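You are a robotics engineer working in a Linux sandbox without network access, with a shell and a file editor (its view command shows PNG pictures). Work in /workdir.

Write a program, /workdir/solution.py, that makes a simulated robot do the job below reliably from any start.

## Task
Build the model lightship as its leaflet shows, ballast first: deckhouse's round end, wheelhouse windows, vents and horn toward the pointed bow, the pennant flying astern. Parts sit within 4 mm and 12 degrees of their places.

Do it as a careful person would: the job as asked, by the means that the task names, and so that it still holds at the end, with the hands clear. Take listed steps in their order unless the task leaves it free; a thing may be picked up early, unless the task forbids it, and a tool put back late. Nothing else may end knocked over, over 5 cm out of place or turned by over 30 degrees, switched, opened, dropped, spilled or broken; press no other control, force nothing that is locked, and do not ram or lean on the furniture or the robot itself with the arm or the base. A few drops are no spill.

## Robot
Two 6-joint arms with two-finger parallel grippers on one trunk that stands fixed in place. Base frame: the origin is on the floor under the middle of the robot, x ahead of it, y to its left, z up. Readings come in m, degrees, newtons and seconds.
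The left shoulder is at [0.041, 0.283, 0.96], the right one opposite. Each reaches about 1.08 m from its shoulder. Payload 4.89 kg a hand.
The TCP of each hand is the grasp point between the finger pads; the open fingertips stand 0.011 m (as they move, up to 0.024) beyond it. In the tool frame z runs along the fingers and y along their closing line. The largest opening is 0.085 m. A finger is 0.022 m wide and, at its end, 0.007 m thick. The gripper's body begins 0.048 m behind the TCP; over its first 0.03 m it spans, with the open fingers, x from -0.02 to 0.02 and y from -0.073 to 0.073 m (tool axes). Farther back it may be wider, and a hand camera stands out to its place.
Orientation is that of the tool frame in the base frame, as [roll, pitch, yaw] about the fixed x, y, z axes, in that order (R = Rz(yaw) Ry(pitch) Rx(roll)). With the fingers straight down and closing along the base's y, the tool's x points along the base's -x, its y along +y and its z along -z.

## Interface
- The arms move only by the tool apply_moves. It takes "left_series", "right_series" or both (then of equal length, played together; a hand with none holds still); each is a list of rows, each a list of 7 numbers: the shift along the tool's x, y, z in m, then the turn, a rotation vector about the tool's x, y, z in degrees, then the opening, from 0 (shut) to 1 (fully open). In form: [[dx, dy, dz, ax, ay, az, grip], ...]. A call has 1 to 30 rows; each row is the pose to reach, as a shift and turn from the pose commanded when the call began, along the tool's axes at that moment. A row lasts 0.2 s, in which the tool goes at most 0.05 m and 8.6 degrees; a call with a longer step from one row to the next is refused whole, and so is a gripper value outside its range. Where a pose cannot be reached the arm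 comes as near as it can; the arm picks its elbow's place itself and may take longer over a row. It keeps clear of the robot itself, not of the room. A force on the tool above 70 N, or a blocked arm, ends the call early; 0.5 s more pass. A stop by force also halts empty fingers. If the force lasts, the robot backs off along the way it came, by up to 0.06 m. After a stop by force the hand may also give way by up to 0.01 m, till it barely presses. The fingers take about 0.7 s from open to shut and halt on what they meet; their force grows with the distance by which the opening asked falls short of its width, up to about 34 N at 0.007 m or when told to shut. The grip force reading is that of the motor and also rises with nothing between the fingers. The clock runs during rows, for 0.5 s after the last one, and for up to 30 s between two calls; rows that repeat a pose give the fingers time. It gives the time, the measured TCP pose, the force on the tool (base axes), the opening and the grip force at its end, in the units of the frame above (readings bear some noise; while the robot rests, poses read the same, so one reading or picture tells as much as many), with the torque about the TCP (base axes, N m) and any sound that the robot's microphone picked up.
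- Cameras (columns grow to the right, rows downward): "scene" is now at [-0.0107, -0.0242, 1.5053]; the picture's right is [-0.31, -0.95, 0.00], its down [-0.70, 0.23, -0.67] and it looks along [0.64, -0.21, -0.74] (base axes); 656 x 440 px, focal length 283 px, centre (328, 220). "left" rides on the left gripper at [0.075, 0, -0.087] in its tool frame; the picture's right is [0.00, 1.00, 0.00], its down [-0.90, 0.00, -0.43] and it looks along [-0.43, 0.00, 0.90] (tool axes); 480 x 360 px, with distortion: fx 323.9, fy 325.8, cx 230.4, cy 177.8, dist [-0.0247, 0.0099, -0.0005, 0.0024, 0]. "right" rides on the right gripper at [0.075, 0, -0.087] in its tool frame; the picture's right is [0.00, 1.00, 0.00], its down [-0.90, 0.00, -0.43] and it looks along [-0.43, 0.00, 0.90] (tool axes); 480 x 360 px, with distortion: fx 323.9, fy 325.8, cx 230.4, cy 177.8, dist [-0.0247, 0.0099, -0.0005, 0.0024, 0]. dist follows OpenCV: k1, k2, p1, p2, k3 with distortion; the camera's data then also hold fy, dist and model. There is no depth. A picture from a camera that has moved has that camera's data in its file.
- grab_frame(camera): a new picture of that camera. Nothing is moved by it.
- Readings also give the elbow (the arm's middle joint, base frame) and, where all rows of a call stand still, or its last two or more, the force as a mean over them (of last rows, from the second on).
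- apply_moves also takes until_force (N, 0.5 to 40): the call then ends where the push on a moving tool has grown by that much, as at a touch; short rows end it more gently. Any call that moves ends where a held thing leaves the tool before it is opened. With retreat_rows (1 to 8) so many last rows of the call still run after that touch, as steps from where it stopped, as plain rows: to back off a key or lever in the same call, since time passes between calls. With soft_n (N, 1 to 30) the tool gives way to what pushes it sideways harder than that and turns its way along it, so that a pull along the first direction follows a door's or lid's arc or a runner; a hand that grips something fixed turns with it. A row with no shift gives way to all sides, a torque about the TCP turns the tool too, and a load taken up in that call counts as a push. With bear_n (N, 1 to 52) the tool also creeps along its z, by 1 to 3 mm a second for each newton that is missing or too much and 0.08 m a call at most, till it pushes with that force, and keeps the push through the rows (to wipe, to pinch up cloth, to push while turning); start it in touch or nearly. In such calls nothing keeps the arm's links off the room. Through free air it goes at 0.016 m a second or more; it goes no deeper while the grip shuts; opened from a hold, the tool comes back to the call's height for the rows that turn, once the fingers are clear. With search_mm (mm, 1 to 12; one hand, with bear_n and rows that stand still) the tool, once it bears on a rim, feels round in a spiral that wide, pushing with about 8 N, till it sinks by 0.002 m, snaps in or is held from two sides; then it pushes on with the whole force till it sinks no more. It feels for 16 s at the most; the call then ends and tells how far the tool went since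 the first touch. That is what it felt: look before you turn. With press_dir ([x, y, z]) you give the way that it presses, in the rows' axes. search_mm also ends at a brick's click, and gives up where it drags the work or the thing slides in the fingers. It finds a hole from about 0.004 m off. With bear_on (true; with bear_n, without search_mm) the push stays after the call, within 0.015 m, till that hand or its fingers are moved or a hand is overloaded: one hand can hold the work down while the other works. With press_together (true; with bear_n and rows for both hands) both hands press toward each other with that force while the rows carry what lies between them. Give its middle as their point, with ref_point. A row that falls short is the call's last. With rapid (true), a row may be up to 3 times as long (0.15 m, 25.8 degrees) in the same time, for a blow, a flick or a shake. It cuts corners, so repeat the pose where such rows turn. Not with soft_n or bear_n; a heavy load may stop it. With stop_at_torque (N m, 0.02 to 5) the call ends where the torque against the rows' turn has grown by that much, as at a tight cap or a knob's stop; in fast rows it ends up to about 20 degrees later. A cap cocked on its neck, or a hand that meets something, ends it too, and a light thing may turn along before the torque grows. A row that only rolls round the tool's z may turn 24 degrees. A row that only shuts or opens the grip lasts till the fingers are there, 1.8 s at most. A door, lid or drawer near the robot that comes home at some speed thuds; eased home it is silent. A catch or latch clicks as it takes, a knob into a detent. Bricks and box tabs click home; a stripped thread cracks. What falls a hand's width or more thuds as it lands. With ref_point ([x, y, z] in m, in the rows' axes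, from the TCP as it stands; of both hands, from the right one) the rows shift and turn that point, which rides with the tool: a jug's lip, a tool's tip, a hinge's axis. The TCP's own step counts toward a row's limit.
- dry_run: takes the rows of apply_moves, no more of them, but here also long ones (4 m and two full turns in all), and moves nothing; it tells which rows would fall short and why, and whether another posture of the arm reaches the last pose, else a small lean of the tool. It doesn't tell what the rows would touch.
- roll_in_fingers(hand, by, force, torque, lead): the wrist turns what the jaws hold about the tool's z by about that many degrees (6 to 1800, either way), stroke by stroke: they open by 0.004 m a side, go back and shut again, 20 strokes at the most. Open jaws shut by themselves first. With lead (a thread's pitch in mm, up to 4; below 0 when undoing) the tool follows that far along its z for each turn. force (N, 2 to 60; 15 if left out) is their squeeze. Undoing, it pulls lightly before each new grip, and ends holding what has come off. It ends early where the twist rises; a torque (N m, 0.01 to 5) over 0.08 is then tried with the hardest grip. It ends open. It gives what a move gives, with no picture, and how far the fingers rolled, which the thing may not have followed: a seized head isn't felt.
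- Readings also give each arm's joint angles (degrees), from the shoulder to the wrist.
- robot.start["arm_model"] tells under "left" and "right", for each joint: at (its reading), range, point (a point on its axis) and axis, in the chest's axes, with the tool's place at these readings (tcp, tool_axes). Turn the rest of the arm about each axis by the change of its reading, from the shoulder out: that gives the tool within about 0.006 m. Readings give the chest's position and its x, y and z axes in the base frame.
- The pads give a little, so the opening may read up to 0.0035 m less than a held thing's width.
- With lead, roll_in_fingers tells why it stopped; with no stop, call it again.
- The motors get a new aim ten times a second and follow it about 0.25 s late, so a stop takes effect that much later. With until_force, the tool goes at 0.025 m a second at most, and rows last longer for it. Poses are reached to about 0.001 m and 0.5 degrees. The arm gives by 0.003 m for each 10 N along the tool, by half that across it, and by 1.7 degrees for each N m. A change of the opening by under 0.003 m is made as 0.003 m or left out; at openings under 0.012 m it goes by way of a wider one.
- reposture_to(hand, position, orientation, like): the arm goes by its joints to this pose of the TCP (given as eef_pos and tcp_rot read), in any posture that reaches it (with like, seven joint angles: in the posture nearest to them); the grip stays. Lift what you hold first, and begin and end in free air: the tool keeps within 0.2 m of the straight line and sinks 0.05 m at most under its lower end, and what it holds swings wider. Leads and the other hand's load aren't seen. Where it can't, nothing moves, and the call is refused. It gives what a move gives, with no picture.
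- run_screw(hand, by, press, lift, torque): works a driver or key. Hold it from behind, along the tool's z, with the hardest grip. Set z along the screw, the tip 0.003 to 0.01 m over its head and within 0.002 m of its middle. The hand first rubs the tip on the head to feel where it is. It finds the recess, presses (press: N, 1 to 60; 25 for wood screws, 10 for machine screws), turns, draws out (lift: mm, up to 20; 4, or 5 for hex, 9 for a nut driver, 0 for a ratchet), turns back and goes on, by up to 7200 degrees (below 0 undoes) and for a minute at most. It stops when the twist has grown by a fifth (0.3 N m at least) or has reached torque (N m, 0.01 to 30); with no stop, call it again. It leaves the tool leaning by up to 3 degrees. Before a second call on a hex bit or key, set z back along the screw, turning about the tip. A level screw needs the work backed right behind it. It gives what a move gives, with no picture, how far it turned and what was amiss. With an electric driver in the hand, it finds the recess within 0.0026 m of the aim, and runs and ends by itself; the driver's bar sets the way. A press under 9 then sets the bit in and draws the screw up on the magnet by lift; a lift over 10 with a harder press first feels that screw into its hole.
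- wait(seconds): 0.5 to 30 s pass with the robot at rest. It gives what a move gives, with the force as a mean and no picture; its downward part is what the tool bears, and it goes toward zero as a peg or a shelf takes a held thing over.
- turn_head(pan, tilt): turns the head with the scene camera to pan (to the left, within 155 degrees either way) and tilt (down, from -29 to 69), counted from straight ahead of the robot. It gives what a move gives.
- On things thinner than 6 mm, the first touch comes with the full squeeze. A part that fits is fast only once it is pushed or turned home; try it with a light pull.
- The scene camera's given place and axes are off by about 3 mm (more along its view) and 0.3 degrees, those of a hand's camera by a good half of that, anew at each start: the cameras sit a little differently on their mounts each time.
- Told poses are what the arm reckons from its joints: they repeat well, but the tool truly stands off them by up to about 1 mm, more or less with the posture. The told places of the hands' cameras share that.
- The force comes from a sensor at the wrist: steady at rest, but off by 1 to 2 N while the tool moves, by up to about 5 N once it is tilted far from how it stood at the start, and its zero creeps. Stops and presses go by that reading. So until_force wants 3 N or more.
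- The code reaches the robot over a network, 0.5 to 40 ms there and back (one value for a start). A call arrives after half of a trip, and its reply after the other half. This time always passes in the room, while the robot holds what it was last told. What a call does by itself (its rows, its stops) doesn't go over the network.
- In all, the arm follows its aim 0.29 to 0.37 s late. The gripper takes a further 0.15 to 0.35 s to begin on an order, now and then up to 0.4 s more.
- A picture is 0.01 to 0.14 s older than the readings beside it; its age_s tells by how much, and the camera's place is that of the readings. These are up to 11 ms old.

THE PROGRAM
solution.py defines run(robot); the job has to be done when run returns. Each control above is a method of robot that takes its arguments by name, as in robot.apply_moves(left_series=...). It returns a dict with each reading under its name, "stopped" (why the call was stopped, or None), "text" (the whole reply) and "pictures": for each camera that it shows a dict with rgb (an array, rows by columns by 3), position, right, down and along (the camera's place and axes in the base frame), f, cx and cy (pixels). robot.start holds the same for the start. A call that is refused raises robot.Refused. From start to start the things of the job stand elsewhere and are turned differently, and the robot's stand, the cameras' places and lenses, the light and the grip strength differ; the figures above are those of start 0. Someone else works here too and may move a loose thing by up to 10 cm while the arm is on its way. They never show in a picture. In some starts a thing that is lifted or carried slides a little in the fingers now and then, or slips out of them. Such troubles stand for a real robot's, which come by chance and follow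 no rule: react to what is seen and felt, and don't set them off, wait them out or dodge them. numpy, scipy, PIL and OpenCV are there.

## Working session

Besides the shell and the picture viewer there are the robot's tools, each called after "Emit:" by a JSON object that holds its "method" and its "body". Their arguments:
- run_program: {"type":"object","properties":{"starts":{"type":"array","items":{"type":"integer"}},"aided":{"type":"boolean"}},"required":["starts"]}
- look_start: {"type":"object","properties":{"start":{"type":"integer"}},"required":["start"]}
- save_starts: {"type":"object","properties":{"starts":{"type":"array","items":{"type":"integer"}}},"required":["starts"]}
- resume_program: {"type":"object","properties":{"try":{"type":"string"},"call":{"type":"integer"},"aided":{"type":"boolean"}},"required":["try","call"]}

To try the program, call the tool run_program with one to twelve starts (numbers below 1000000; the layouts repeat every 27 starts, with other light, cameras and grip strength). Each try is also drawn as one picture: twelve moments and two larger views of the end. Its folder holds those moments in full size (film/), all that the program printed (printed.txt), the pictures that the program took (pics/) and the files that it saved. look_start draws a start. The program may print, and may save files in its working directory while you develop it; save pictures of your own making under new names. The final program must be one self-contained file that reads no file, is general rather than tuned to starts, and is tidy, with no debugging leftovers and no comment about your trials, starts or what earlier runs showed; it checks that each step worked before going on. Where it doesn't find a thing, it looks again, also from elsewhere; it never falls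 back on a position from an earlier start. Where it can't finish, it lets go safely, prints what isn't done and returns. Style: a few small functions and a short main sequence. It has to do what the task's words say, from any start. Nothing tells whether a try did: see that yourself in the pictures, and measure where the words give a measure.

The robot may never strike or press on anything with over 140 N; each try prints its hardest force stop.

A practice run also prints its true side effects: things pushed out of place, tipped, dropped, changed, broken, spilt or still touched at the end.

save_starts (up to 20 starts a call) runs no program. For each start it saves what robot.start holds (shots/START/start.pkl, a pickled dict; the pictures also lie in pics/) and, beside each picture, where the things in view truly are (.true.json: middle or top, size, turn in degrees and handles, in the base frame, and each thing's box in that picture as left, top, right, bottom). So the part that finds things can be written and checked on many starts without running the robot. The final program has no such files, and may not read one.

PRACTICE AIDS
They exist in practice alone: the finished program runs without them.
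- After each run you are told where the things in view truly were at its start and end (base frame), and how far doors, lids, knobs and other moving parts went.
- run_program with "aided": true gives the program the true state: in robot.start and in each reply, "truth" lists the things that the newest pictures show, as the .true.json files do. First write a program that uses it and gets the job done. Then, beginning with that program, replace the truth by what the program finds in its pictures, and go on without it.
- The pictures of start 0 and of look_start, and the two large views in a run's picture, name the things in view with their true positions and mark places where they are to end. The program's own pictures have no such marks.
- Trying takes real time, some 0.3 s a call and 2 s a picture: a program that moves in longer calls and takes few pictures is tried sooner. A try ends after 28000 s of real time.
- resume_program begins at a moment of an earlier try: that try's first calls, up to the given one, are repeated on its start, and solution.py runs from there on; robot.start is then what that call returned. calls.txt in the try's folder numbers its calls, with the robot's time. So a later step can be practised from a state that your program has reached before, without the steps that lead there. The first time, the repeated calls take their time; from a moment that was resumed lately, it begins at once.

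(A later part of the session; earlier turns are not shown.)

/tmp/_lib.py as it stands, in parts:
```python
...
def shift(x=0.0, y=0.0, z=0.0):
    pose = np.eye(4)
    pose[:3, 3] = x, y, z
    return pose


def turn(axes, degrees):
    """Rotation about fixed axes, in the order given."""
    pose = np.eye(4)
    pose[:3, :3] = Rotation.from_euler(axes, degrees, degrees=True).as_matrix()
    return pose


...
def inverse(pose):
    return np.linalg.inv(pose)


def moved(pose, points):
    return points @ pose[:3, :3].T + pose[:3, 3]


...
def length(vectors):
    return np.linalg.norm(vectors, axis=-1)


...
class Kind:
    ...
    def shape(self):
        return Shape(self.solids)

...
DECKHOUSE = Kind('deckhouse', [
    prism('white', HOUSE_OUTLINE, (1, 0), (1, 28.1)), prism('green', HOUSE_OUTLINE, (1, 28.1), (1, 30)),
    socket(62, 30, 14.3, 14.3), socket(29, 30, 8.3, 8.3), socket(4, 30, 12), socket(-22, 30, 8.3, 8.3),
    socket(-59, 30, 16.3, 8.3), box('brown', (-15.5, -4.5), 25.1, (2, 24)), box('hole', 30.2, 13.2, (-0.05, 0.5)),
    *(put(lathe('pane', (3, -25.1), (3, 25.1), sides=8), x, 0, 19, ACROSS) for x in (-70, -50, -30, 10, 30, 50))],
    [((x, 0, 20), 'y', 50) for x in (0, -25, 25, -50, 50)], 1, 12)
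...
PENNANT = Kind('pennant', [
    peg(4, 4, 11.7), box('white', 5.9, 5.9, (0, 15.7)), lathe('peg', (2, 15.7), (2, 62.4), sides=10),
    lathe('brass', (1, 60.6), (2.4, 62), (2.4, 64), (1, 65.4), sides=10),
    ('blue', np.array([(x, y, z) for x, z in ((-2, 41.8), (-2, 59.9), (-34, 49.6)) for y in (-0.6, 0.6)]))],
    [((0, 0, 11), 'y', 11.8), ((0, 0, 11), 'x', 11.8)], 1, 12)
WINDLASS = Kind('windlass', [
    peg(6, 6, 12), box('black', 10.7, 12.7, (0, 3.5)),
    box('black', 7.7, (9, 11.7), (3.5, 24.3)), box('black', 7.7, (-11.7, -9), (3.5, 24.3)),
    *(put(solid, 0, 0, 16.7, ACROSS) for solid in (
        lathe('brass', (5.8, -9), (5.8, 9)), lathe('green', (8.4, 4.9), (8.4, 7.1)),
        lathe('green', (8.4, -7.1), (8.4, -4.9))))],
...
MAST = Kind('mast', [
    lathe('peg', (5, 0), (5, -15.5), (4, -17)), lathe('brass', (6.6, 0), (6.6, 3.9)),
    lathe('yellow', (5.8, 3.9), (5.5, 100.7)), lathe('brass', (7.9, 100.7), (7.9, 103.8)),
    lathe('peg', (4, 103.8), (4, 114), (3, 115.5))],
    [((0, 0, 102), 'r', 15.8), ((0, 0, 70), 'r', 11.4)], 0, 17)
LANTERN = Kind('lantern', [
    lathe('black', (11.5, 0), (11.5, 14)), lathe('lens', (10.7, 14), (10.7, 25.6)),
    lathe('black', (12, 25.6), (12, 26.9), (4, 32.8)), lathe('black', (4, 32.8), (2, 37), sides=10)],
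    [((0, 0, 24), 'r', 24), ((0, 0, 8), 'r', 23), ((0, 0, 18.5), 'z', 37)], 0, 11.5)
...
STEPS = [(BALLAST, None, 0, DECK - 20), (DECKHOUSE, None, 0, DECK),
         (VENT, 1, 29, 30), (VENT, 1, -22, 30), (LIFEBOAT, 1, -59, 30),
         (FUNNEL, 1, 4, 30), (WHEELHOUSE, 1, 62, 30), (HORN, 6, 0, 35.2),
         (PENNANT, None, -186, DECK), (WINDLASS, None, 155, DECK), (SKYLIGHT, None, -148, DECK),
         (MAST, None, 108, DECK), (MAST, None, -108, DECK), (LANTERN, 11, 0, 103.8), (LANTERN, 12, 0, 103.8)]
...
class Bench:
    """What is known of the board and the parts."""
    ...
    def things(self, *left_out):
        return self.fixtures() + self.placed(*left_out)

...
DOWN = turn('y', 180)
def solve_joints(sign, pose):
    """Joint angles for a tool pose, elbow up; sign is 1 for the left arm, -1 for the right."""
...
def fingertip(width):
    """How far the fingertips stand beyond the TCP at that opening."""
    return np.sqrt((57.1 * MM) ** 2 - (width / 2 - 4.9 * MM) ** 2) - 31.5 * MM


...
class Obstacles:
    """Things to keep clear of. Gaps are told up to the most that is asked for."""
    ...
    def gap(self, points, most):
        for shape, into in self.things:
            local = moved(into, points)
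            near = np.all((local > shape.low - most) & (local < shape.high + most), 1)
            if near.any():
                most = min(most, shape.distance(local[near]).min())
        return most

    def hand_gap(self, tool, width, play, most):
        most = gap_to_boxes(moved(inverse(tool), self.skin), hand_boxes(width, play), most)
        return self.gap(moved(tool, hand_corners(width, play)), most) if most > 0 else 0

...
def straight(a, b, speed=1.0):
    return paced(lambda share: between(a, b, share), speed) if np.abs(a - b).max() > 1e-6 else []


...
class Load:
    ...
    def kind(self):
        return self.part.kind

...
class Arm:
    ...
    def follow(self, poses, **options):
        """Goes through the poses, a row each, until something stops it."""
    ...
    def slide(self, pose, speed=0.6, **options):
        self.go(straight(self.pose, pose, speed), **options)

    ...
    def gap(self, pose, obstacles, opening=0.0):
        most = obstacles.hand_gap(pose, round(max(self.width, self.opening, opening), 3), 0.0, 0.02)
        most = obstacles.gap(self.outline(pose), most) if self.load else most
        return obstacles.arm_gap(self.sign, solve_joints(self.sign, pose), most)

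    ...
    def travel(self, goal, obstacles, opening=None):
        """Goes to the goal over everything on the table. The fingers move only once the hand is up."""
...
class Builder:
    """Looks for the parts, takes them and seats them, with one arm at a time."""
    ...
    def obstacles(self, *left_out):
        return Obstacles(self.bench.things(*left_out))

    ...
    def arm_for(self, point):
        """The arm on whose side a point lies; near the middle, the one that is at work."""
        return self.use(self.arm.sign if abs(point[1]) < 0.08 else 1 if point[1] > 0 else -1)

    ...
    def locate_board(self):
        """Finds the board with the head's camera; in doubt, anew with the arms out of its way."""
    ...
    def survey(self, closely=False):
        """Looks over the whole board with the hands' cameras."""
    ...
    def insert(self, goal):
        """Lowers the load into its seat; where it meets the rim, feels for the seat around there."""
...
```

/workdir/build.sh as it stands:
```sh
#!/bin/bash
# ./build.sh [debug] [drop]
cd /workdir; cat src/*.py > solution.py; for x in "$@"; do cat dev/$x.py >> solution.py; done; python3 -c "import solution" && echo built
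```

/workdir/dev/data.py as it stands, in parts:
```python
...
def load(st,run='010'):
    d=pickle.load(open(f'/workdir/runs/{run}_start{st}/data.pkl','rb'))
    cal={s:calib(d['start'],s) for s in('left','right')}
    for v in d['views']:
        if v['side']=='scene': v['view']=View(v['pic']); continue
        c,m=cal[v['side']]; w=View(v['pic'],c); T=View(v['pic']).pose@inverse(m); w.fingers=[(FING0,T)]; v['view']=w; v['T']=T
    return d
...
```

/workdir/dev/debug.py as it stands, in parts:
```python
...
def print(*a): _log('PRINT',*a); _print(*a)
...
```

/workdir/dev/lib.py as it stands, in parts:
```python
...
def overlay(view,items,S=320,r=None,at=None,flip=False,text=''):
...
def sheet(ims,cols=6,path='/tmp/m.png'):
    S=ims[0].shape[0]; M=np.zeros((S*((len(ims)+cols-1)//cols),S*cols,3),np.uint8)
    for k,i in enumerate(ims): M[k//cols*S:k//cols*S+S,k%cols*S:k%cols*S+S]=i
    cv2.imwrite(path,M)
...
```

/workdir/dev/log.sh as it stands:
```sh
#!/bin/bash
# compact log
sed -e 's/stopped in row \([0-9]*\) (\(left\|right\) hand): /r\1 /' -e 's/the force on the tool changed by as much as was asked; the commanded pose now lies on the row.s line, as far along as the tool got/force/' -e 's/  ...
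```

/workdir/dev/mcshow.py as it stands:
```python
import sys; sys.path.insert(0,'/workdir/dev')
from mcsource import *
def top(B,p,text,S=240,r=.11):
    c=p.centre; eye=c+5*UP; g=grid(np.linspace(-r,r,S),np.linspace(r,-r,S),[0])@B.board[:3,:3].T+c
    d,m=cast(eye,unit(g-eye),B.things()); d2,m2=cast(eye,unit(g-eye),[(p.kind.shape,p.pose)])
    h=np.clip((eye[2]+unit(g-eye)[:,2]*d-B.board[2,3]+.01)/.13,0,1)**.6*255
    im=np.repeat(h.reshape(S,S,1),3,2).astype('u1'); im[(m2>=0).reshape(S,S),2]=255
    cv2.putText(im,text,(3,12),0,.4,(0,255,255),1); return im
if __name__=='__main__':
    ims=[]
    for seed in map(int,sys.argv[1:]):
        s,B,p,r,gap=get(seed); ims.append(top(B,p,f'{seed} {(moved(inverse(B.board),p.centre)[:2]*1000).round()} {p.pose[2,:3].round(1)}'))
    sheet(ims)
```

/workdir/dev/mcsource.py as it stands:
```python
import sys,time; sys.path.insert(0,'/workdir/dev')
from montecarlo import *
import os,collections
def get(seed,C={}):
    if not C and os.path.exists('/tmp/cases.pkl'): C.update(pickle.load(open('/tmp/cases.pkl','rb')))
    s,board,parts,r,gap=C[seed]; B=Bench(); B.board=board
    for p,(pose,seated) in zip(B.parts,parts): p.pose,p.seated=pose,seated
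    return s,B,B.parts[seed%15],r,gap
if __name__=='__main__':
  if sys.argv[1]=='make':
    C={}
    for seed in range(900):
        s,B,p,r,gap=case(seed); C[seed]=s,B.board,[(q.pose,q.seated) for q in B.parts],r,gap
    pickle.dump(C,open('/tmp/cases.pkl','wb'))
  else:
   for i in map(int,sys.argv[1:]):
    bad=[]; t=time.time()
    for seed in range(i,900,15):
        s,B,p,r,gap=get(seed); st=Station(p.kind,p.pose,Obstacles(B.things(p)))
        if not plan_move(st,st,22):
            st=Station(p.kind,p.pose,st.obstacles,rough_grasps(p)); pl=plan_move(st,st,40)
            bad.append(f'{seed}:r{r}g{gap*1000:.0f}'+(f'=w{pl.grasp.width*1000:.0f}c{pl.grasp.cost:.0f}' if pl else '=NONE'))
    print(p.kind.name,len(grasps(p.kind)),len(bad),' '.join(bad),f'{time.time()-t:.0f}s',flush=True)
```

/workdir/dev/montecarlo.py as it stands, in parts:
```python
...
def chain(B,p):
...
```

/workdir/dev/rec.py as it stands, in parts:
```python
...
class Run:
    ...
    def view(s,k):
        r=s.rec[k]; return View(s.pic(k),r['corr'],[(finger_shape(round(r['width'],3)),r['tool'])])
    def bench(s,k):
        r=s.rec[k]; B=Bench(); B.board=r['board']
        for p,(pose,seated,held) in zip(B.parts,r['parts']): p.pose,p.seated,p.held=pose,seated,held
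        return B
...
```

View /tmp/m.png

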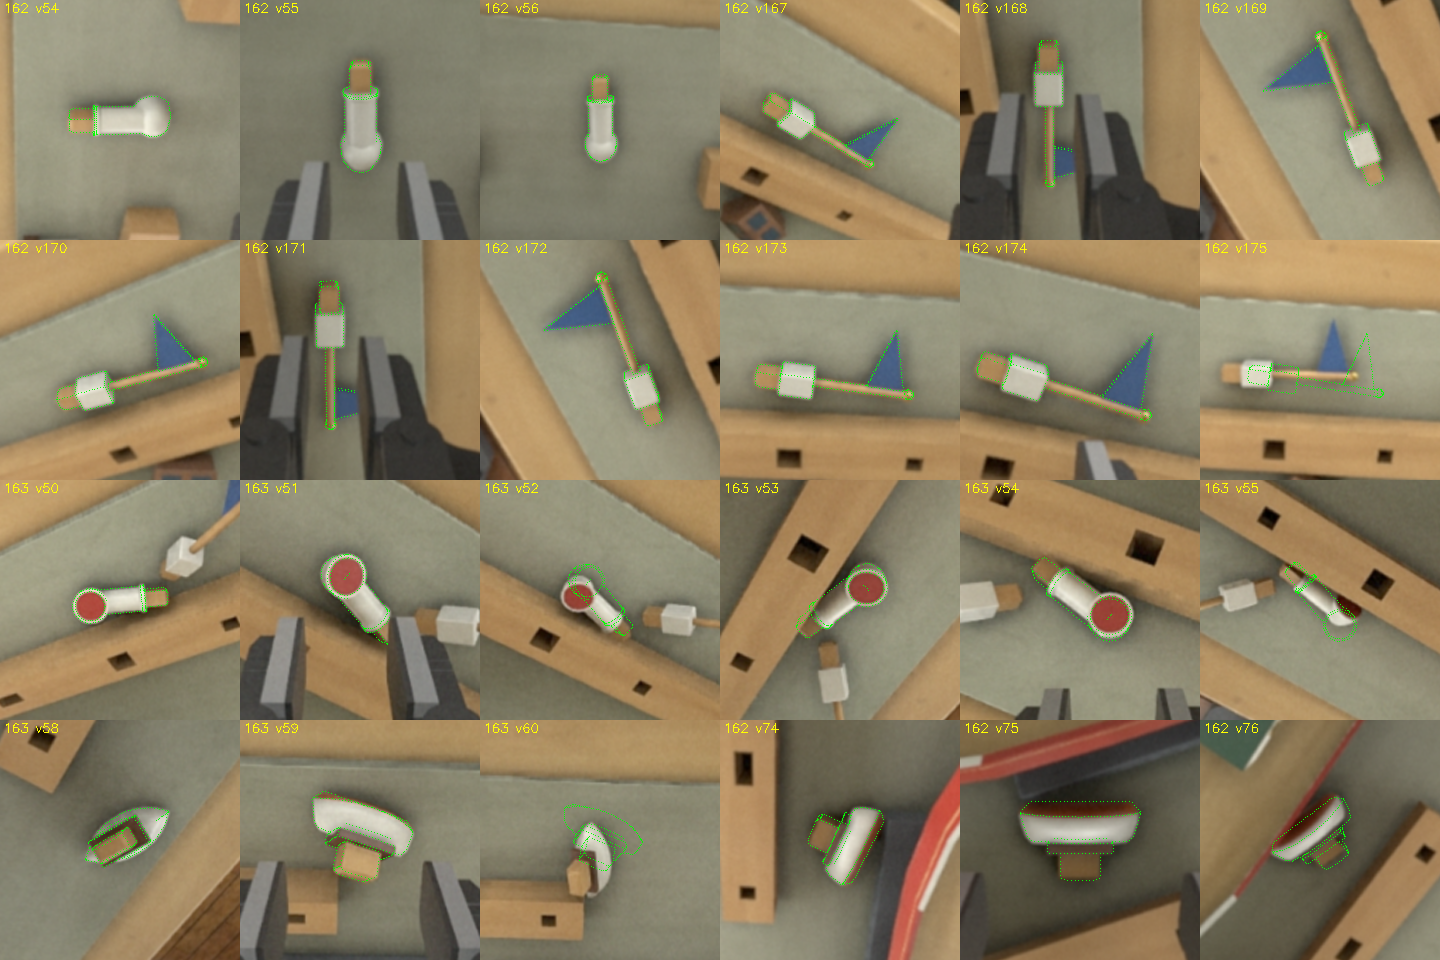

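```bash
cd /workdir && sed -n '286,296p' runs/015_start162/calls.txt; dev/log.sh 015_start162 | grep -E "^\[(28[6-9]|29[0-9]) "; cat > solution.py <<'E'
def run(robot):
    def show(r): print(r['right_eef_pos'],r['right_tcp_rot'],r['right_grip_width'],r['right_force'],r['right_grasp_force'],r.get('stopped'),r['text'].split('\n')[0][:300])
    show(robot.start)
    show(robot.wait(seconds=.5)); robot.grab_frame(camera='right')
    show(robot.apply_moves(right_series=[[0,0,0,0,0,0,0]])); robot.grab_frame(camera='right')
    show(robot.wait(seconds=.5))
E
```

```text
286 615.2 s grab_frame
287 642.1 s apply_moves
288 646.8 s apply_moves
289 647.8 s wait
290 647.9 s grab_frame
291 649.4 s apply_moves
292 651.9 s apply_moves
293 653.3 s apply_moves
294 654.5 s wait
295 656.6 s apply_moves
296 658.1 s apply_moves
[286 615 1068 v54] board e0.79 [-0.1 -1. 0.5]mm [0. 0. 0.]d
[286 615 1070 v54] search cowl vent q1.05 c2.6 e0.79 at [-10.8 -149.1 7.6] tilt 91
[286 615 1099 v54] PLAN cowl vent R cost 7.0 (grasp 6.6 w13) lean 2,2 tilt 91 from [-10.8 -149.1 7.6] STOP at [-0.7 -183.7 7.6] tilt 91 29s
[290 648 1126 v55] pregrasp q1.04 e0.78 [0.5 0.3 0. ]mm [0. 1.4 -0.3]d
[293 653 1136 v55] PRINT cowl vent: the fingers shut to 0 mm, not on it
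[293 653 1136 v55] MISHAP
```

Emit:
{"method": "resume_program", "body": {"try": "015_start162", "call": 292}}

```text
start 162: the program ran to its end; ended at 655 s after 5 calls; force stops 0; side effects: ship vent1 is still touched; picture: runs/016_start162/film.png
truly, at the start (base frame, m): ballast block middle [0.992, 0.238, 0.762], turned 5.0 degrees; deckhouse middle [0.813, -0.523, 0.76], turned -102.0 degrees; blue pennant middle [0.67, 0.151, 0.783], turned -54.0 degrees; skylight middle [0.752, 0.172, 0.762], turned 57.0 degrees; mast middle [0.725, 0.287, 0.814], turned -94.0 degrees; lifeboat middle [0.75, 0.029, 0.754], turned -102.0 degrees; cowl vent middle [0.624, -0.069, 0.77], turned 10.0 degrees; ship funnel middle [0.882, -0.46, 0.782], turned 153.0 degrees; cowl vent middle [0.623, -0.33, 0.77], turned 115.0 degrees; wheelhouse middle [0.643, -0.19, 0.763], turned -4.0 degrees; mast middle [0.676, -0.461, 0.815], turned -94.0 degrees; fog horn middle [0.717, -0.388, 0.753], turned 151.0 degrees; windlass middle [0.75, -0.395, 0.765], turned -61.0 degrees; masthead lantern middle [0.907, 0.228, 0.764], turned -147.0 degrees; masthead lantern middle [0.956, 0.184, 0.764], turned 155.0 degrees
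truly, at the end (base frame, m): ballast block middle [0.821, -0.089, 0.822], turned -94.0 degrees; deckhouse middle [0.82, -0.089, 0.841], turned -94.0 degrees; blue pennant middle [0.67, 0.151, 0.783], turned -54.0 degrees; skylight middle [0.752, 0.172, 0.762], turned 57.0 degrees; mast middle [0.725, 0.287, 0.814], turned -94.0 degrees; lifeboat middle [0.75, 0.029, 0.754], turned -102.0 degrees; cowl vent middle [0.672, -0.069, 0.754], turned -83.0 degrees; wheelhouse middle [0.643, -0.19, 0.763], turned -4.0 degrees; masthead lantern middle [0.907, 0.228, 0.764], turned -147.0 degrees; masthead lantern middle [0.956, 0.184, 0.764], turned 155.0 degrees; lightship hull middle [0.82, -0.09, 0.791], turned -94.0 degrees; lightship project board middle [0.88, -0.093, 0.753], turned -94.0 degrees; lightship leaflet middle [1.036, -0.104, 0.879], turned -94.0 degrees; gift box right side middle [0.786, -0.056, 0.422], turned to 0.0 degrees (shut 90.0, open 0.0); gift box right back ear middle [0.78, -0.161, 0.422], turned to 0.0 degrees (shut 90.0, open 0.0); gift box right front ear middle [0.793, 0.052, 0.422], turned to -0.0 degrees (shut 90.0, open 0.0)
truly, parts that move: gift box right side turns from 90 (shut) to 0 (open) degrees: 0 at the start, 0 to 0 on the way, 0 at the end; gift box right back ear turns from 90 (shut) to 0 (open) degrees: 0 at the start, 0 to 0 on the way, 0 at the end; gift box right front ear turns from 90 (shut) to 0 (open) degrees: -0 at the start, -0 to -0 on the way, -0 at the end
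[0.6695, -0.0689, 0.7774] [-179.9, -2.1, -179.6] 0.0196 [-0.3, 0.9, -0.2] 0.0 None clock: 651.9
[0.6695, -0.0689, 0.7775] [-179.9, -2.1, -179.6] 0.0196 [-0.1, 0.7, -0.2] 0.2 None clock: 652.9
[0.6695, -0.069, 0.7768] [-179.9, -2.1, -179.6] 0.0136 [0.4, 0.4, 0.2] 39.6 None clock: 654.4
[0.6695, -0.069, 0.7768] [-179.9, -2.1, -179.6] 0.0136 [0.8, 1.0, 0.3] 39.3 None clock: 655.4
```

```bash
cd /workdir && export OMP_NUM_THREADS=1 && ./build.sh debug; dev/log.sh 015_start164 150 | grep -E "^\[(67[89]|6[89][0-9]|70[0-9]|93[0-3]|945|1029) " | grep -v board; dev/log.sh 015_start162 150 | grep -E "^\[(66[0-9]|67[0-9]) "| grep -v board;  dev/log.sh 015_start165 190 | grep -B3 -A2 -E "70 N|above"; cat > /tmp/a.py <<'E'
import sys; sys.path.insert(0,'/workdir/dev')
from rec import *
ims=[]
R=Run('015_start164')
for k in (176,177): ims.append(overlay(R.view(k),[(WINDLASS.shape,R.bench(177).parts[9].pose)],S=360,r=70,text=str(k)))
for n,k,i in ((164,127,7),(162,119,5),(165,42,2),(165,55,2),(162,91,4),(162,104,4)):
    R=Run(f'015_start{n}'); r=R.rec[k]; B=R.bench(k)
    ims.append(overlay(R.view(k),[(STEPS[i][0].shape,r['tool']@r['load']),(B.parts[i].host.kind.shape,B.parts[i].host.pose)],S=360,r=110,text=f'{n} {k}'))
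    print(n,k,r['side'],solve_joints(1 if r['side']=='left' else -1,r['tool']).round(),r['tool'][:3,3])
sheet(ims,4)
E
python3 /tmp/a.py
```

```text
built
[678 1385 2490 v124] search fog horn q0.80 c1.4 e0.66 at [-306.3 -120.4 28.8] tilt 2
[678 1385 2490 v124] PLAN fog horn L cost 4.3 (grasp 1.4 w28) lean 32,30 tilt 2 from [-306.3 -120.4 28.8] 1s
[681 1406 2518 v125] pregrasp q0.90 e0.74 [0.1 0.6 -0.2]mm [1.4 -0.9 -0.6]d
[685 1413 2536 v125] taken w28.0
[692 1425 2566 v127] load mid [-0.2 -0.1 0.1] rot [-1.2 -0.4 -0.7] e0.72/0.74
[692 1425 2566 v127] host e0.82 [-0.3 0.4 0.3]mm [0. 0. 0.3]d
[695 1431 2601 v127] lower [0.6 0. 2.2]mm [0.5 -0.3 0.3]d
[697 1435 2621 v127] PRINT fog horn: the left arm stopped short: None
[697 1435 2621 v127] MISHAP
[708 1456 2657 v129] search fog horn None
[708 1456 2662 v129] search fog horn None
[708 1456 2662 v129] lost: ['fog horn']
[930 1894 3479 v176] search windlass q0.85 c0.7 e0.78 at [139.9 -119.4 26.3] tilt 1
[930 1894 3479 v176] PLAN windlass R cost 1.4 (grasp 0.6 w24) lean 16,15 tilt 1 from [139.9 -119.4 26.3] 0s
[933 1909 3495 v177] pregrasp q0.00 e0.78 [-0.1 -0.2 -0.1]mm [-0.2 -1. -0.2]d
[933 1909 3495 v177] PRINT windlass: it has moved
[933 1909 3495 v177] MISHAP
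[945 1939 3550 v180] pregrasp q0.00 e0.78 [-0.2 0.1 -0. ]mm [0.4 0.3 0.9]d
[945 1939 3550 v180] PRINT windlass: it has moved
[945 1939 3550 v180] MISHAP
[1029 2150 3931 v201] pregrasp q0.83 e0.78 [0.2 0.1 -0.2]mm [0.2 0.1 0.3]d
[661 1435 2719 v117] pregrasp q1.04 e0.80 [0.3 0.2 -0.3]mm [0.1 -0.5 0.1]d
[665 1442 2737 v117] taken w22.0
[672 1452 2772 v119] load mid [0.2 -0.7 0.6] rot [0.5 -1.1 -0.8] e0.67/0.71
[672 1452 2773 v119] host e0.80 [-0.9 2.2 0.8]mm [0.2 0.4 1. ]d
[673 1454 2788 v119] PRINT funnel: the right arm stopped short: None
[673 1454 2788 v119] MISHAP
[676 1458 2820 v119] stop: r5 force [1.4, -1.6, 4.7] | 
[642 1464 2522 v109] search lifeboat q1.10 c2.7 e0.83 at [-158.3 -171.3 7.3] tilt 76
[642 1464 2536 v109] PLAN lifeboat L cost 8.2 (grasp 6.6 w32) lean 14,14 tilt 76 from [-158.3 -171.3 7.3] STOP at [-162.8 -172.6 6.6] tilt 76 14s
[645 1484 2562 v110] pregrasp q1.08 e0.83 [0.1 0.2 0.1]mm [0.7 -0.1 0.8]d
[648 1489 2573 v110] stop: r1 the force on the tool passed its limit at 70 N (the readings are from after the stop); the commanded pose is now the measured one [-0.8, -1.5, 11.8] | 
[648 1489 2574 v110] PRINT lifeboat: the fingers shut to 21 mm, not on it
[648 1489 2574 v110] MISHAP
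164 127 left [  31.   48.   60.  134.  107. -147.] [ 0.78 -0.08  0.95]
162 119 right [  5.  41.  97. 193.  60. -19.] [ 0.81 -0.1   0.95]
165 42 right [ 14.  30. 110. 183. 102.  13.] [ 0.72 -0.17  0.93]
165 55 right [ 13.  32. 113. 196.  99.   6.] [ 0.72 -0.17  0.92]
162 91 left [ 14.  55.  48. 108.  61. -79.] [ 0.82 -0.03  0.92]
162 104 left [ 11.  61.  36.  90.  53. -90.] [ 0.83 -0.02  0.91]
```

View /tmp/m.png

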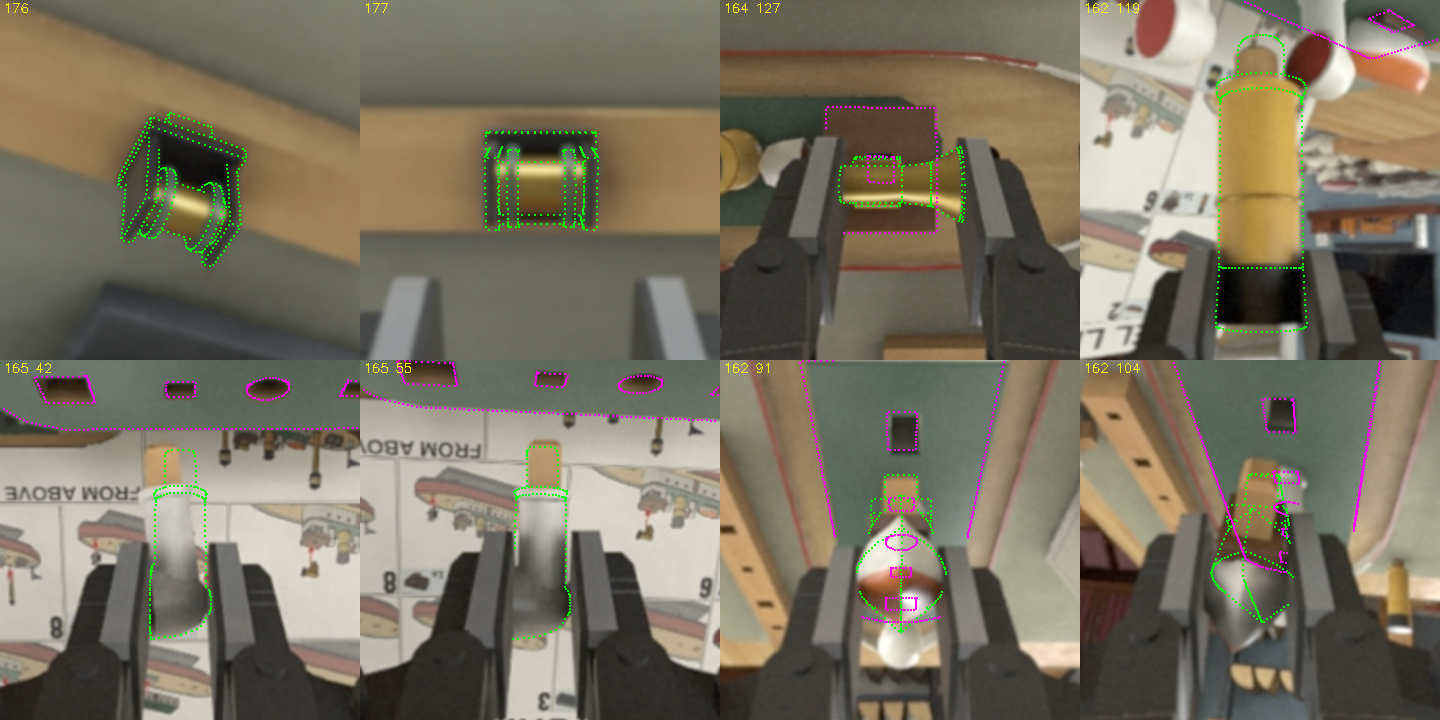

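```bash
cd /workdir && sed -n '670,675p' runs/015_start162/calls.txt; sed -n '692,699p' runs/015_start164/calls.txt; cat > dev/peek.py <<'E'
def run(robot):
    print(robot.start['text'][:1500])
    r=robot.wait(seconds=1)
    for s in('left','right'):
        print(r[s+'_eef_pos'],r[s+'_tcp_rot']); robot.grab_frame(camera=s)
E
cp dev/peek.py solution.py
```

```text
670 1451.0 s apply_moves
671 1452.1 s wait
672 1452.1 s grab_frame
673 1454.3 s apply_moves
674 1455.3 s wait
675 1456.8 s apply_moves
692 1424.8 s grab_frame
693 1426.8 s apply_moves
694 1429.6 s apply_moves
695 1431.4 s apply_moves
696 1433.1 s apply_moves
697 1434.9 s apply_moves
698 1435.9 s wait
699 1437.1 s apply_moves
```

Emit:
{"method": "resume_program", "body": {"try": "015_start164", "call": 697}}

```text
start 164: the program ran to its end; ended at 1436 s after 3 calls; force stops 0; side effects: none; picture: runs/017_start164/film.png
truly, at the start (base frame, m): ballast block middle [0.691, 0.299, 0.762], turned 90.0 degrees; deckhouse middle [0.801, -0.391, 0.761], turned -52.0 degrees; blue pennant middle [0.801, 0.314, 0.783], turned 116.0 degrees; skylight middle [0.564, 0.285, 0.762], turned -100.0 degrees; mast middle [0.628, 0.343, 0.814], turned -84.0 degrees; lifeboat middle [0.616, 0.064, 0.762], turned 112.0 degrees; cowl vent middle [0.695, 0.12, 0.77], turned 118.0 degrees; ship funnel middle [0.647, -0.406, 0.782], turned 160.0 degrees; cowl vent middle [0.628, -0.332, 0.77], turned -23.0 degrees; wheelhouse middle [0.914, -0.29, 0.77], turned 31.0 degrees; mast middle [0.704, -0.403, 0.815], turned -84.0 degrees; fog horn middle [0.773, -0.274, 0.756], turned -7.0 degrees; windlass middle [0.627, -0.139, 0.764], turned -158.0 degrees; masthead lantern middle [0.558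, 0.117, 0.761], turned 29.0 degrees; masthead lantern middle [0.879, 0.264, 0.764], turned 119.0 degrees; blue child t-shirt middle [0.711, 0.532, 0.762], its own corners (two of the hem, then the upper outer ends) [[0.664, 0.504, 0.743], [0.715, 0.538, 0.742], [0.75, 0.474, 0.741], [0.656, 0.642, 0.741]], the middle of its top edge [0.753, 0.572, 0.742], 22% lying open
truly, at the end (base frame, m): deckhouse middle [0.785, -0.013, 0.841], turned -85.0 degrees; lifeboat middle [0.78, 0.045, 0.86], turned 95.0 degrees; cowl vent middle [0.783, 0.009, 0.868], turned -88.0 degrees; ship funnel middle [0.786, -0.017, 0.88], turned -106.0 degrees; cowl vent middle [0.788, -0.042, 0.868], turned -85.0 degrees; wheelhouse middle [0.79, -0.075, 0.868], turned -84.0 degrees; mast middle [0.704, -0.403, 0.815], turned -84.0 degrees; fog horn middle [0.791, -0.081, 0.9], turned -84.0 degrees; windlass middle [0.627, -0.139, 0.764], turned -158.0 degrees; masthead lantern middle [0.561, 0.117, 0.762], turned 32.0 degrees; masthead lantern middle [0.879, 0.264, 0.764], turned 119.0 degrees; lightship hull middle [0.785, -0.013, 0.791], turned -84.0 degrees; lightship project board middle [0.845, -0.007, 0.753], turned -84.0 degrees; lightship leaflet middle [0.999, 0.009, 0.879], turned -85.0 degrees
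clock: 1434.9
left_eef_pos: [0.7521, -0.0854, 0.9676]
left_tcp_rot: [-179.0, -30.5, 5.6]
left_force: [2.4, -0.4, -1.3]
left_wrist_torque: [0.09, 0.17, 0.06]
left_grip_width: 0.0348
left_grasp_force: 0.0
left_joint angles: [32.5, 44.7, 0.0, 64.1, 133.1, 109.1, -145.8]
left_elbow: [0.3089, 0.2531, 1.2618]
right_eef_pos: [0.3507, -0.5498, 1.1001]
right_tcp_rot: [179.9, 0.0, -179.9]
right_force: [-0.5, 0.9, 0.2]
right_wrist_torque: [-0.1, -0.06, -0.01]
right_grip_width: 0.0852
right_grasp_force: 0.0
right_joint angles: [-49.0, -28.5, 0.0, 117.2, 88.6, 90.0, -49.1]
right_elbow: [-0.0679, -0.2623, 1.3339]
left joints allow a turn about the tool's z of: [30.0, -320.0]
chest position: [-0.0001, 0.0001, 0.9601]
chest axes: [[1.0, 0.0, 0.0], [0.0, 1.0, 0.0], [0.0, 0.0, 1.0]]
head pan, tilt: [-6.0, 47.4]
[0.7523, -0.0854, 0.9675] [-179.0, -30.5, 5.6]
[0.3507, -0.5499, 1.1001] [179.9, 0.0, -179.9]
```

Emit:
{"method": "resume_program", "body": {"try": "015_start162", "call": 673}}

```text
start 162: the program ran to its end; ended at 1460 s after 3 calls; force stops 0; side effects: none; picture: runs/018_start162/film.png
truly, at the start (base frame, m): ballast block middle [0.992, 0.238, 0.762], turned 5.0 degrees; deckhouse middle [0.813, -0.523, 0.76], turned -102.0 degrees; blue pennant middle [0.67, 0.151, 0.783], turned -54.0 degrees; skylight middle [0.752, 0.172, 0.762], turned 57.0 degrees; mast middle [0.725, 0.287, 0.814], turned -94.0 degrees; lifeboat middle [0.75, 0.029, 0.754], turned -102.0 degrees; cowl vent middle [0.624, -0.069, 0.77], turned 10.0 degrees; ship funnel middle [0.882, -0.46, 0.782], turned 153.0 degrees; cowl vent middle [0.623, -0.33, 0.77], turned 115.0 degrees; wheelhouse middle [0.643, -0.19, 0.763], turned -4.0 degrees; mast middle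 [0.676, -0.461, 0.815], turned -94.0 degrees; fog horn middle [0.717, -0.388, 0.753], turned 151.0 degrees; windlass middle [0.75, -0.395, 0.765], turned -61.0 degrees; masthead lantern middle [0.907, 0.228, 0.764], turned -147.0 degrees; masthead lantern middle [0.956, 0.184, 0.764], turned 155.0 degrees
truly, at the end (base frame, m): deckhouse middle [0.821, -0.089, 0.841], turned -93.0 degrees; blue pennant middle [0.67, 0.15, 0.783], turned -54.0 degrees; skylight middle [0.752, 0.172, 0.762], turned 57.0 degrees; mast middle [0.725, 0.287, 0.814], turned -94.0 degrees; lifeboat middle [0.634, -0.079, 0.754], turned 167.0 degrees; cowl vent middle [0.822, -0.067, 0.868], turned -92.0 degrees; cowl vent middle [0.82, -0.118, 0.868], turned -92.0 degrees; wheelhouse middle [0.643, -0.19, 0.763], turned -4.0 degrees; fog horn middle [0.717, -0.388, 0.753], turned 151.0 degrees; masthead lantern middle [0.907, 0.228, 0.764], turned -147.0 degrees; masthead lantern middle [0.957, 0.184, 0.764], turned 155.0 degrees; lightship hull middle [0.821, -0.09, 0.791], turned -94.0 degrees; lightship project board middle [0.88, -0.094, 0.753], turned -94.0 degrees; lightship leaflet middle [1.034, -0.104, 0.879], turned -94.0 degrees
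truly, parts that move: gift box right side turns from 90 (shut) to 0 (open) degrees: 0 at the start, 0 to 0 on the way, 0 at the end; gift box right back ear turns from 90 (shut) to 0 (open) degrees: 0 at the start, 0 to 0 on the way, 0 at the end; gift box right front ear turns from 90 (shut) to 0 (open) degrees: -0 at the start, -0 to -0 on the way, -0 at the end; gift box right lid wing turns from 90 (shut) to 0 (open) degrees: 0 at the start, 0 to 0 on the way, 0 at the end
clock: 1458.0
left_eef_pos: [0.3485, 0.5495, 1.1066]
left_tcp_rot: [-179.8, -0.4, 179.7]
left_force: [0.2, 0.8, 0.2]
left_mean force: [0.2, 0.67, 0.16]
left_wrist_torque: [-0.1, 0.02, -0.03]
left_grip_width: 0.0852
left_grasp_force: 0.1
left_joint angles: [-49.1, -28.6, 0.0, 116.2, 87.2, 90.2, -49.4]
left_elbow: [-0.0679, 0.2621, 1.333]
right_eef_pos: [0.8097, -0.1028, 0.9083]
right_tcp_rot: [178.6, 58.4, -140.1]
right_force: [0.9, -1.5, 5.5]
right_mean force: [0.9, -1.43, 5.29]
right_wrist_torque: [-0.3, 0.64, 0.23]
right_grip_width: 0.0
right_grasp_force: 32.1
right_joint angles: [4.4, 44.9, 0.0, 96.1, 193.4, 59.0, -20.8]
right_elbow: [0.3589, -0.3901, 1.2611]
right joints allow a turn about the tool's z of: [190.0, -150.0]
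chest position: [-0.0001, -0.0001, 0.96]
chest axes: [[1.0, 0.0, 0.0], [0.0, 1.0, 0.0], [0.0, 0.0, 1.0]]
head pan, tilt: [-8.9, 45.2]
[0.3485, 0.5495, 1.1066] [-179.8, -0.4, 179.7]
[0.8097, -0.1028, 0.9084] [178.6, 58.4, -140.1]
```

```bash
cd /workdir && export OMP_NUM_THREADS=1 && ./build.sh debug; dev/log.sh 015_start165 150 | grep -E "^\[(19[0-9]|2[0-6][0-9]) " | grep -o "load mid.*\|MISS.*mm" | paste - - | head -8;  dev/log.sh 015_start162 150 | grep -E "^\[(49[0-9]|5[0-7][0-9]) " | grep -o "load mid.*\|MISS.*mm" | paste - - | head -8; cat runs/01[45]*/log.txt | grep -A2 "load mid" | grep -B2 " lower " | grep -o "e0.[0-9]*/" | sort | uniq -c | head -12 | tr '\n' ' '
cat > dev/noplan.py <<'E'
import sys; sys.path.insert(0,'/workdir/dev')
from mcshow import *
def load_case(f):
    board,parts,i=pickle.load(open(f,'rb')); B=Bench(); B.board=board
    for p,(pose,seated) in zip(B.parts,parts): p.pose,p.seated=pose,seated
    return B,B.parts[i]
if __name__=='__main__':
    ims=[]
    for f in sys.argv[2:]:
        B,p=load_case(f); ims.append(top(B,p,f'{(moved(inverse(B.board),p.centre)*1000).round()} {p.pose[2,:3].round(1)}',300))
        if sys.argv[1]=='plan': t=time.time(); print(f,p.kind.name,chain(B,p),time.time()-t,flush=True)
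    sheet(ims,5)
E
python3 dev/noplan.py show runs/015*/noplan*.pkl
```

```text
built
load mid [0.6 -2.6 -0.6] rot [8.1 1.4 -1.5] e0.70/0.72	MISS [0.7 0.5 11.5]mm
load mid [0.1 0.6 -0. ] rot [0.4 0.3 1.4] e0.69/0.70	MISS [0.6 -0.1 11.2]mm
load mid [-0.4 0.1 -0. ] rot [0.1 0.2 1. ] e0.67/0.70	MISS [0.4 -0.3 11.4]mm
load mid [-0.2 -0.1 0. ] rot [-0.7 0.1 1. ] e0.71/0.71	MISS [0.2 0.5 11.1]mm
load mid [-0.2 0.6 -0. ] rot [-1.2 0.2 0.8] e0.76/0.76	MISS [0. 0.1 11.3]mm
load mid [-0. 0.6 -0. ] rot [-1. 0.2 0.7] e0.75/0.74	MISS [-0.3 0.4 10.8]mm
load mid [-0.6 0.2 -0.1] rot [-0.9 0.3 0.3] e0.75/0.75	MISS [-0.2 -0.1 11.2]mm
load mid [-0.3 -0.1 -0.1] rot [-0.5 0.4 0.3] e0.72/0.73	MISS [-0.3 0.1 11.5]mm
load mid [-0.4 -0.1 0.3] rot [-0.7 -3.2 0.1] e0.56/0.60	MISS [0.5 0.5 7.8]mm
load mid [-0.3 -0. 0.1] rot [0.2 -0.6 0.3] e0.59/0.59	MISS [0.5 -0.1 7. ]mm
load mid [-0.6 -0. -0.1] rot [-0.5 1. -0.5] e0.59/0.60	MISS [0.7 0.4 8.2]mm
load mid [-0.2 0.1 -0.1] rot [-0.2 0.6 -0.2] e0.58/0.59	MISS [0.8 0.4 6.5]mm
load mid [-0. -0.5 -0.3] rot [0.3 2.5 -0. ] e0.56/0.56	MISS [0.9 0.2 7.5]mm
load mid [-0.1 0. -0.2] rot [-0. 1.9 -0.6] e0.50/0.51	MISS [0.5 0.4 9.2]mm
load mid [-0.4 -0.1 -0.2] rot [-0.6 1.2 0.2] e0.50/0.50	MISS [0.6 -0.1 8.8]mm
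load mid [-0.4 -0.2 -0.1] rot [0.9 1.1 -0.3] e0.45/0.48	MISS [0.3 0.5 9.7]mm
      1 e0.58/       1 e0.61/       1 e0.65/       1 e0.67/       3 e0.68/       2 e0.70/       6 e0.71/       6 e0.72/       7 e0.73/       8 e0.74/      15 e0.75/      16 e0.76/ 
```

View /tmp/m.png

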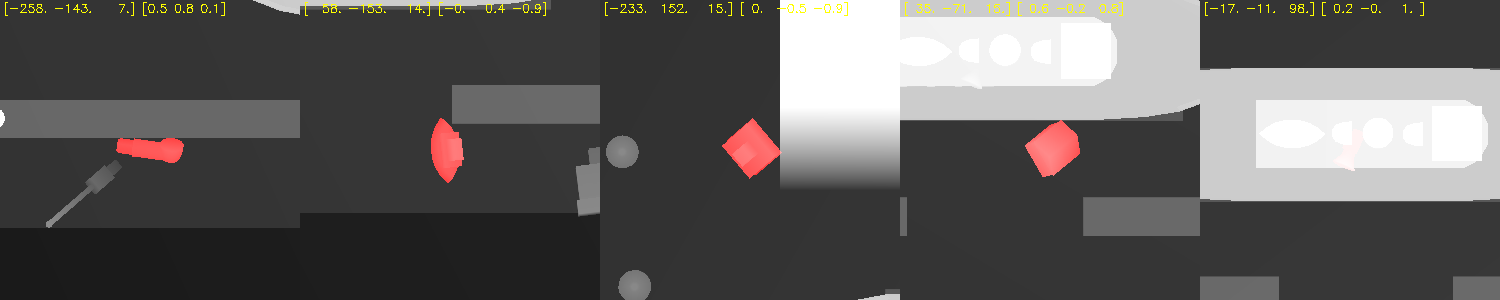

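```bash
cd /workdir && cat > dev/dragtest.py <<'E'

def run(robot):
    b=Builder(robot); b.locate_board(); b.survey(); B=b.bench
    names={'ballast':'ballast block','funnel':'ship funnel','pennant':'blue pennant','lantern':'masthead lantern'}
    def truth(arm,p,c):
        ts=[t for t in robot.grab_frame(camera=arm.side)['truth'] if t['name']==names.get(p.kind.name,p.kind.name)]
        return min(ts,key=lambda t:length(np.array(t['centre'])-c),default=dict(centre=[0,0,0]))
    for p in B.parts:
        if p.kind in (MAST,DECKHOUSE,PENNANT,LANTERN): continue
        skin=moved(p.pose,p.kind.shape.skin); walls=Obstacles(B.things(p)[2:])
        if walls.gap(skin,.01)<.002: continue
        way=max((.04*turn('z',a)[:3,0] for a in range(0,360,20) if moved(inverse(B.board),p.centre+.04*turn('z',a)[:3,0])[1]>-.19),key=lambda w:min(walls.gap(skin+w*k,.06) for k in(.5,1)))
        arm=b.arm_for(p.centre); com=moved(p.pose,p.kind.shape.centre_of_mass)
        ts=[shift(*com[:2],skin[:,2].max()+fingertip(0))@turn('z',a)@DOWN for a in (0,45,-45,90,-90)]
        ob=b.obstacles(p); tool=max(ts,key=lambda t:min(ob.hand_gap(shift(*(way*k))@t,0,0,.01) for k in(0,1)))
        try:
            arm.travel(shift(z=.04)@tool,b.obstacles(),0); t0=truth(arm,p,p.centre)
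            arm.slide(shift(z=.006)@tool)
            arm.follow(straight(arm.pose,shift(z=-.008)@tool,.05),until_force=3); z=arm.pose[2,3]-tool[2,3]
            f=robot.wait(seconds=.5)[arm.side+'_force']
            arm.follow(straight(arm.pose,shift(*way)@arm.pose,.1),bear_n=4); z2=arm.pose[2,3]-tool[2,3]
            f2=robot.wait(seconds=.5)[arm.side+'_force']
            arm.follow(straight(arm.pose,shift(z=.06)@arm.pose)); t1=truth(arm,p,p.centre)
            d=np.array(t1['centre'])-t0['centre']
            print(p.kind.name,t0.get('tilt'),t1.get('tilt'),'along',round(d@way/.04*1000),'total',round(length(d)*1000),'z',round(z*1000,1),round(z2*1000,1),f,f2)
        except Exception as e: print(p.kind.name,e)
E
./build.sh dragtest
```

```text
built
```

Emit:
{"method": "run_program", "body": {"starts": [162,130], "aided": true}}

```text
start 162: the program ran to its end; ended at 183 s after 108 calls; force stops 0; side effects: none; picture: runs/019_start162/film.png
truly, at the start (base frame, m): ballast block middle [0.992, 0.238, 0.762], turned 5.0 degrees; deckhouse middle [0.813, -0.523, 0.76], turned -102.0 degrees; blue pennant middle [0.67, 0.151, 0.783], turned -54.0 degrees; skylight middle [0.752, 0.172, 0.762], turned 57.0 degrees; mast middle [0.725, 0.287, 0.814], turned -94.0 degrees; lifeboat middle [0.75, 0.029, 0.754], turned -102.0 degrees; cowl vent middle [0.624, -0.069, 0.77], turned 10.0 degrees; ship funnel middle [0.882, -0.46, 0.782], turned 153.0 degrees; cowl vent middle [0.623, -0.33, 0.77], turned 115.0 degrees; wheelhouse middle [0.643, -0.19, 0.763], turned -4.0 degrees; mast middle [0.676, -0.461, 0.815], turned -94.0 degrees; fog horn middle [0.717, -0.388, 0.753], turned 151.0 degrees; windlass middle [0.75, -0.395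, 0.765], turned -61.0 degrees; masthead lantern middle [0.907, 0.228, 0.764], turned -147.0 degrees; masthead lantern middle [0.956, 0.184, 0.764], turned 155.0 degrees
truly, at the end (base frame, m): ballast block middle [0.992, 0.238, 0.762], turned 5.0 degrees; deckhouse middle [0.813, -0.523, 0.76], turned -101.0 degrees; blue pennant middle [0.67, 0.151, 0.783], turned -54.0 degrees; skylight middle [0.752, 0.172, 0.762], turned 57.0 degrees; mast middle [0.725, 0.287, 0.814], turned -94.0 degrees; lifeboat middle [0.75, 0.029, 0.754], turned -102.0 degrees; cowl vent middle [0.653, -0.063, 0.753], turned -42.0 degrees; ship funnel middle [0.924, -0.471, 0.758], turned 72.0 degrees; cowl vent middle [0.62, -0.359, 0.753], turned 171.0 degrees; wheelhouse middle [0.643, -0.189, 0.763], turned -6.0 degrees; mast middle [0.676, -0.461, 0.815], turned -94.0 degrees; fog horn middle [0.721, -0.352, 0.753], turned 145.0 degrees; windlass middle [0.777, -0.385, 0.759], turned -73.0 degrees; masthead lantern middle [0.907, 0.228, 0.764], turned -147.0 degrees; masthead lantern middle [0.956, 0.184, 0.764], turned 155.0 degrees; lightship hull middle [0.82, -0.09, 0.791], turned -94.0 degrees
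ballast the left arm stopped short: None
cowl vent 0 90 along 25 total 34 z -0.3 -13.6 [0.6, -0.3, 0.5] [-0.3, 0.2, -0.3]
cowl vent 0 89 along 29 total 34 z -1.3 -7.1 [0.2, -0.7, -0.1] [0.1, 0.4, 0.1]
lifeboat 77 77 along 0 total 0 z -0.2 -12.9 [-0.2, -0.1, -0.2] [-0.3, 0.0, 0.4]
funnel 0 90 along 44 total 50 z -0.8 -5.0 [-0.2, 0.1, 0.3] [0.5, -0.6, 0.4]
wheelhouse 86 86 along -1 total 1 z -2.0 -5.1 [-0.2, 0.5, 0.5] [-0.9, 0.3, 0.4]
fog horn 90 90 along 36 total 36 z -5.4 -5.2 [-0.9, -0.2, 1.2] [-0.3, -2.7, 4.6]
windlass 0 93 along 27 total 29 z -1.2 -1.8 [0.9, -0.4, 1.5] [-0.2, 0.1, -0.1]

start 130: the program ran to its end; ended at 205 s after 126 calls; force stops 0; side effects: none; picture: runs/019_start130/film.png
truly, at the start (base frame, m): ballast block middle [0.554, 0.204, 0.76], turned -69.0 degrees; deckhouse middle [0.761, -0.482, 0.761], turned -29.0 degrees; blue pennant middle [0.91, 0.268, 0.783], turned -156.0 degrees; skylight middle [0.855, 0.232, 0.762], turned 78.0 degrees; mast middle [0.651, 0.307, 0.814], turned -93.0 degrees; lifeboat middle [0.578, 0.024, 0.762], turned -9.0 degrees; cowl vent middle [0.62, -0.083, 0.77], turned 113.0 degrees; ship funnel middle [0.551, -0.291, 0.757], turned 83.0 degrees; cowl vent middle [0.662, -0.205, 0.77], turned 94.0 degrees; wheelhouse middle [0.61, -0.496, 0.764], turned 135.0 degrees; mast middle [0.612, -0.442, 0.815], turned -93.0 degrees; fog horn middle [0.542, -0.197, 0.75], turned -15.0 degrees; windlass middle [0.562, -0.373, 0.764], turned -30.0 degrees; masthead lantern middle [0.701, 0.235, 0.764], turned 92.0 degrees; masthead lantern middle [0.811, 0.259, 0.764], turned 156.0 degrees; lightship hull middle [0.752, -0.069, 0.791], turned -93.0 degrees
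truly, at the end (base frame, m): ballast block middle [0.553, 0.209, 0.759], turned -93.0 degrees; deckhouse middle [0.761, -0.482, 0.761], turned -29.0 degrees; blue pennant middle [0.91, 0.268, 0.783], turned -156.0 degrees; skylight middle [0.853, 0.219, 0.76], turned 78.0 degrees; mast middle [0.651, 0.306, 0.814], turned -93.0 degrees; lifeboat middle [0.581, 0.042, 0.753], turned -9.0 degrees; cowl vent middle [0.609, -0.056, 0.753], turned -39.0 degrees; ship funnel middle [0.552, -0.284, 0.757], turned 82.0 degrees; cowl vent middle [0.664, -0.233, 0.753], turned 105.0 degrees; wheelhouse middle [0.598, -0.511, 0.761], turned 143.0 degrees; mast middle [0.612, -0.442, 0.815], turned -93.0 degrees; fog horn middle [0.547, -0.19, 0.752], turned -24.0 degrees; windlass middle [0.553, -0.399, 0.759], turned -15.0 degrees; masthead lantern middle [0.701, 0.235, 0.764], turned 92.0 degrees; masthead lantern middle [0.811, 0.259, 0.764], turned 156.0 degrees; lightship hull middle [0.752, -0.069, 0.791], turned -93.0 degrees
ballast 11 11 along -1 total 2 z -2.8 -8.1 [0.5, 0.7, 0.2] [0.6, -0.7, 0.8]
cowl vent 0 89 along 28 total 33 z -1.3 -8.2 [0.4, -1.2, 1.0] [-0.1, -0.2, 0.0]
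cowl vent 0 90 along 29 total 34 z -1.3 -10.7 [0.3, -0.4, -0.2] [0.0, -0.3, -0.4]
lifeboat 0 77 along 17 total 20 z -1.0 -11.3 [0.6, -0.2, 0.6] [0.1, 0.1, 0.3]
funnel 92 92 along 7 total 7 z -1.5 -9.4 [-0.3, -0.7, 1.7] [-0.6, -0.5, 0.7]
wheelhouse 0 44 along 17 total 19 z -2.0 -2.0 [-0.1, -0.1, 0.7] [-0.2, 0.2, 0.2]
fog horn 90 87 along 8 total 8 z -2.8 -4.9 [0.5, -0.6, 0.7] [0.1, -0.2, 0.6]
windlass 0 93 along 27 total 28 z -2.2 -6.6 [-0.2, -0.5, 2.8] [0.2, -0.6, 0.5]
skylight 0 46 along 12 total 13 z -0.0 -7.9 [0.2, 0.1, 0.2] [0.1, 0.2, -0.2]
```

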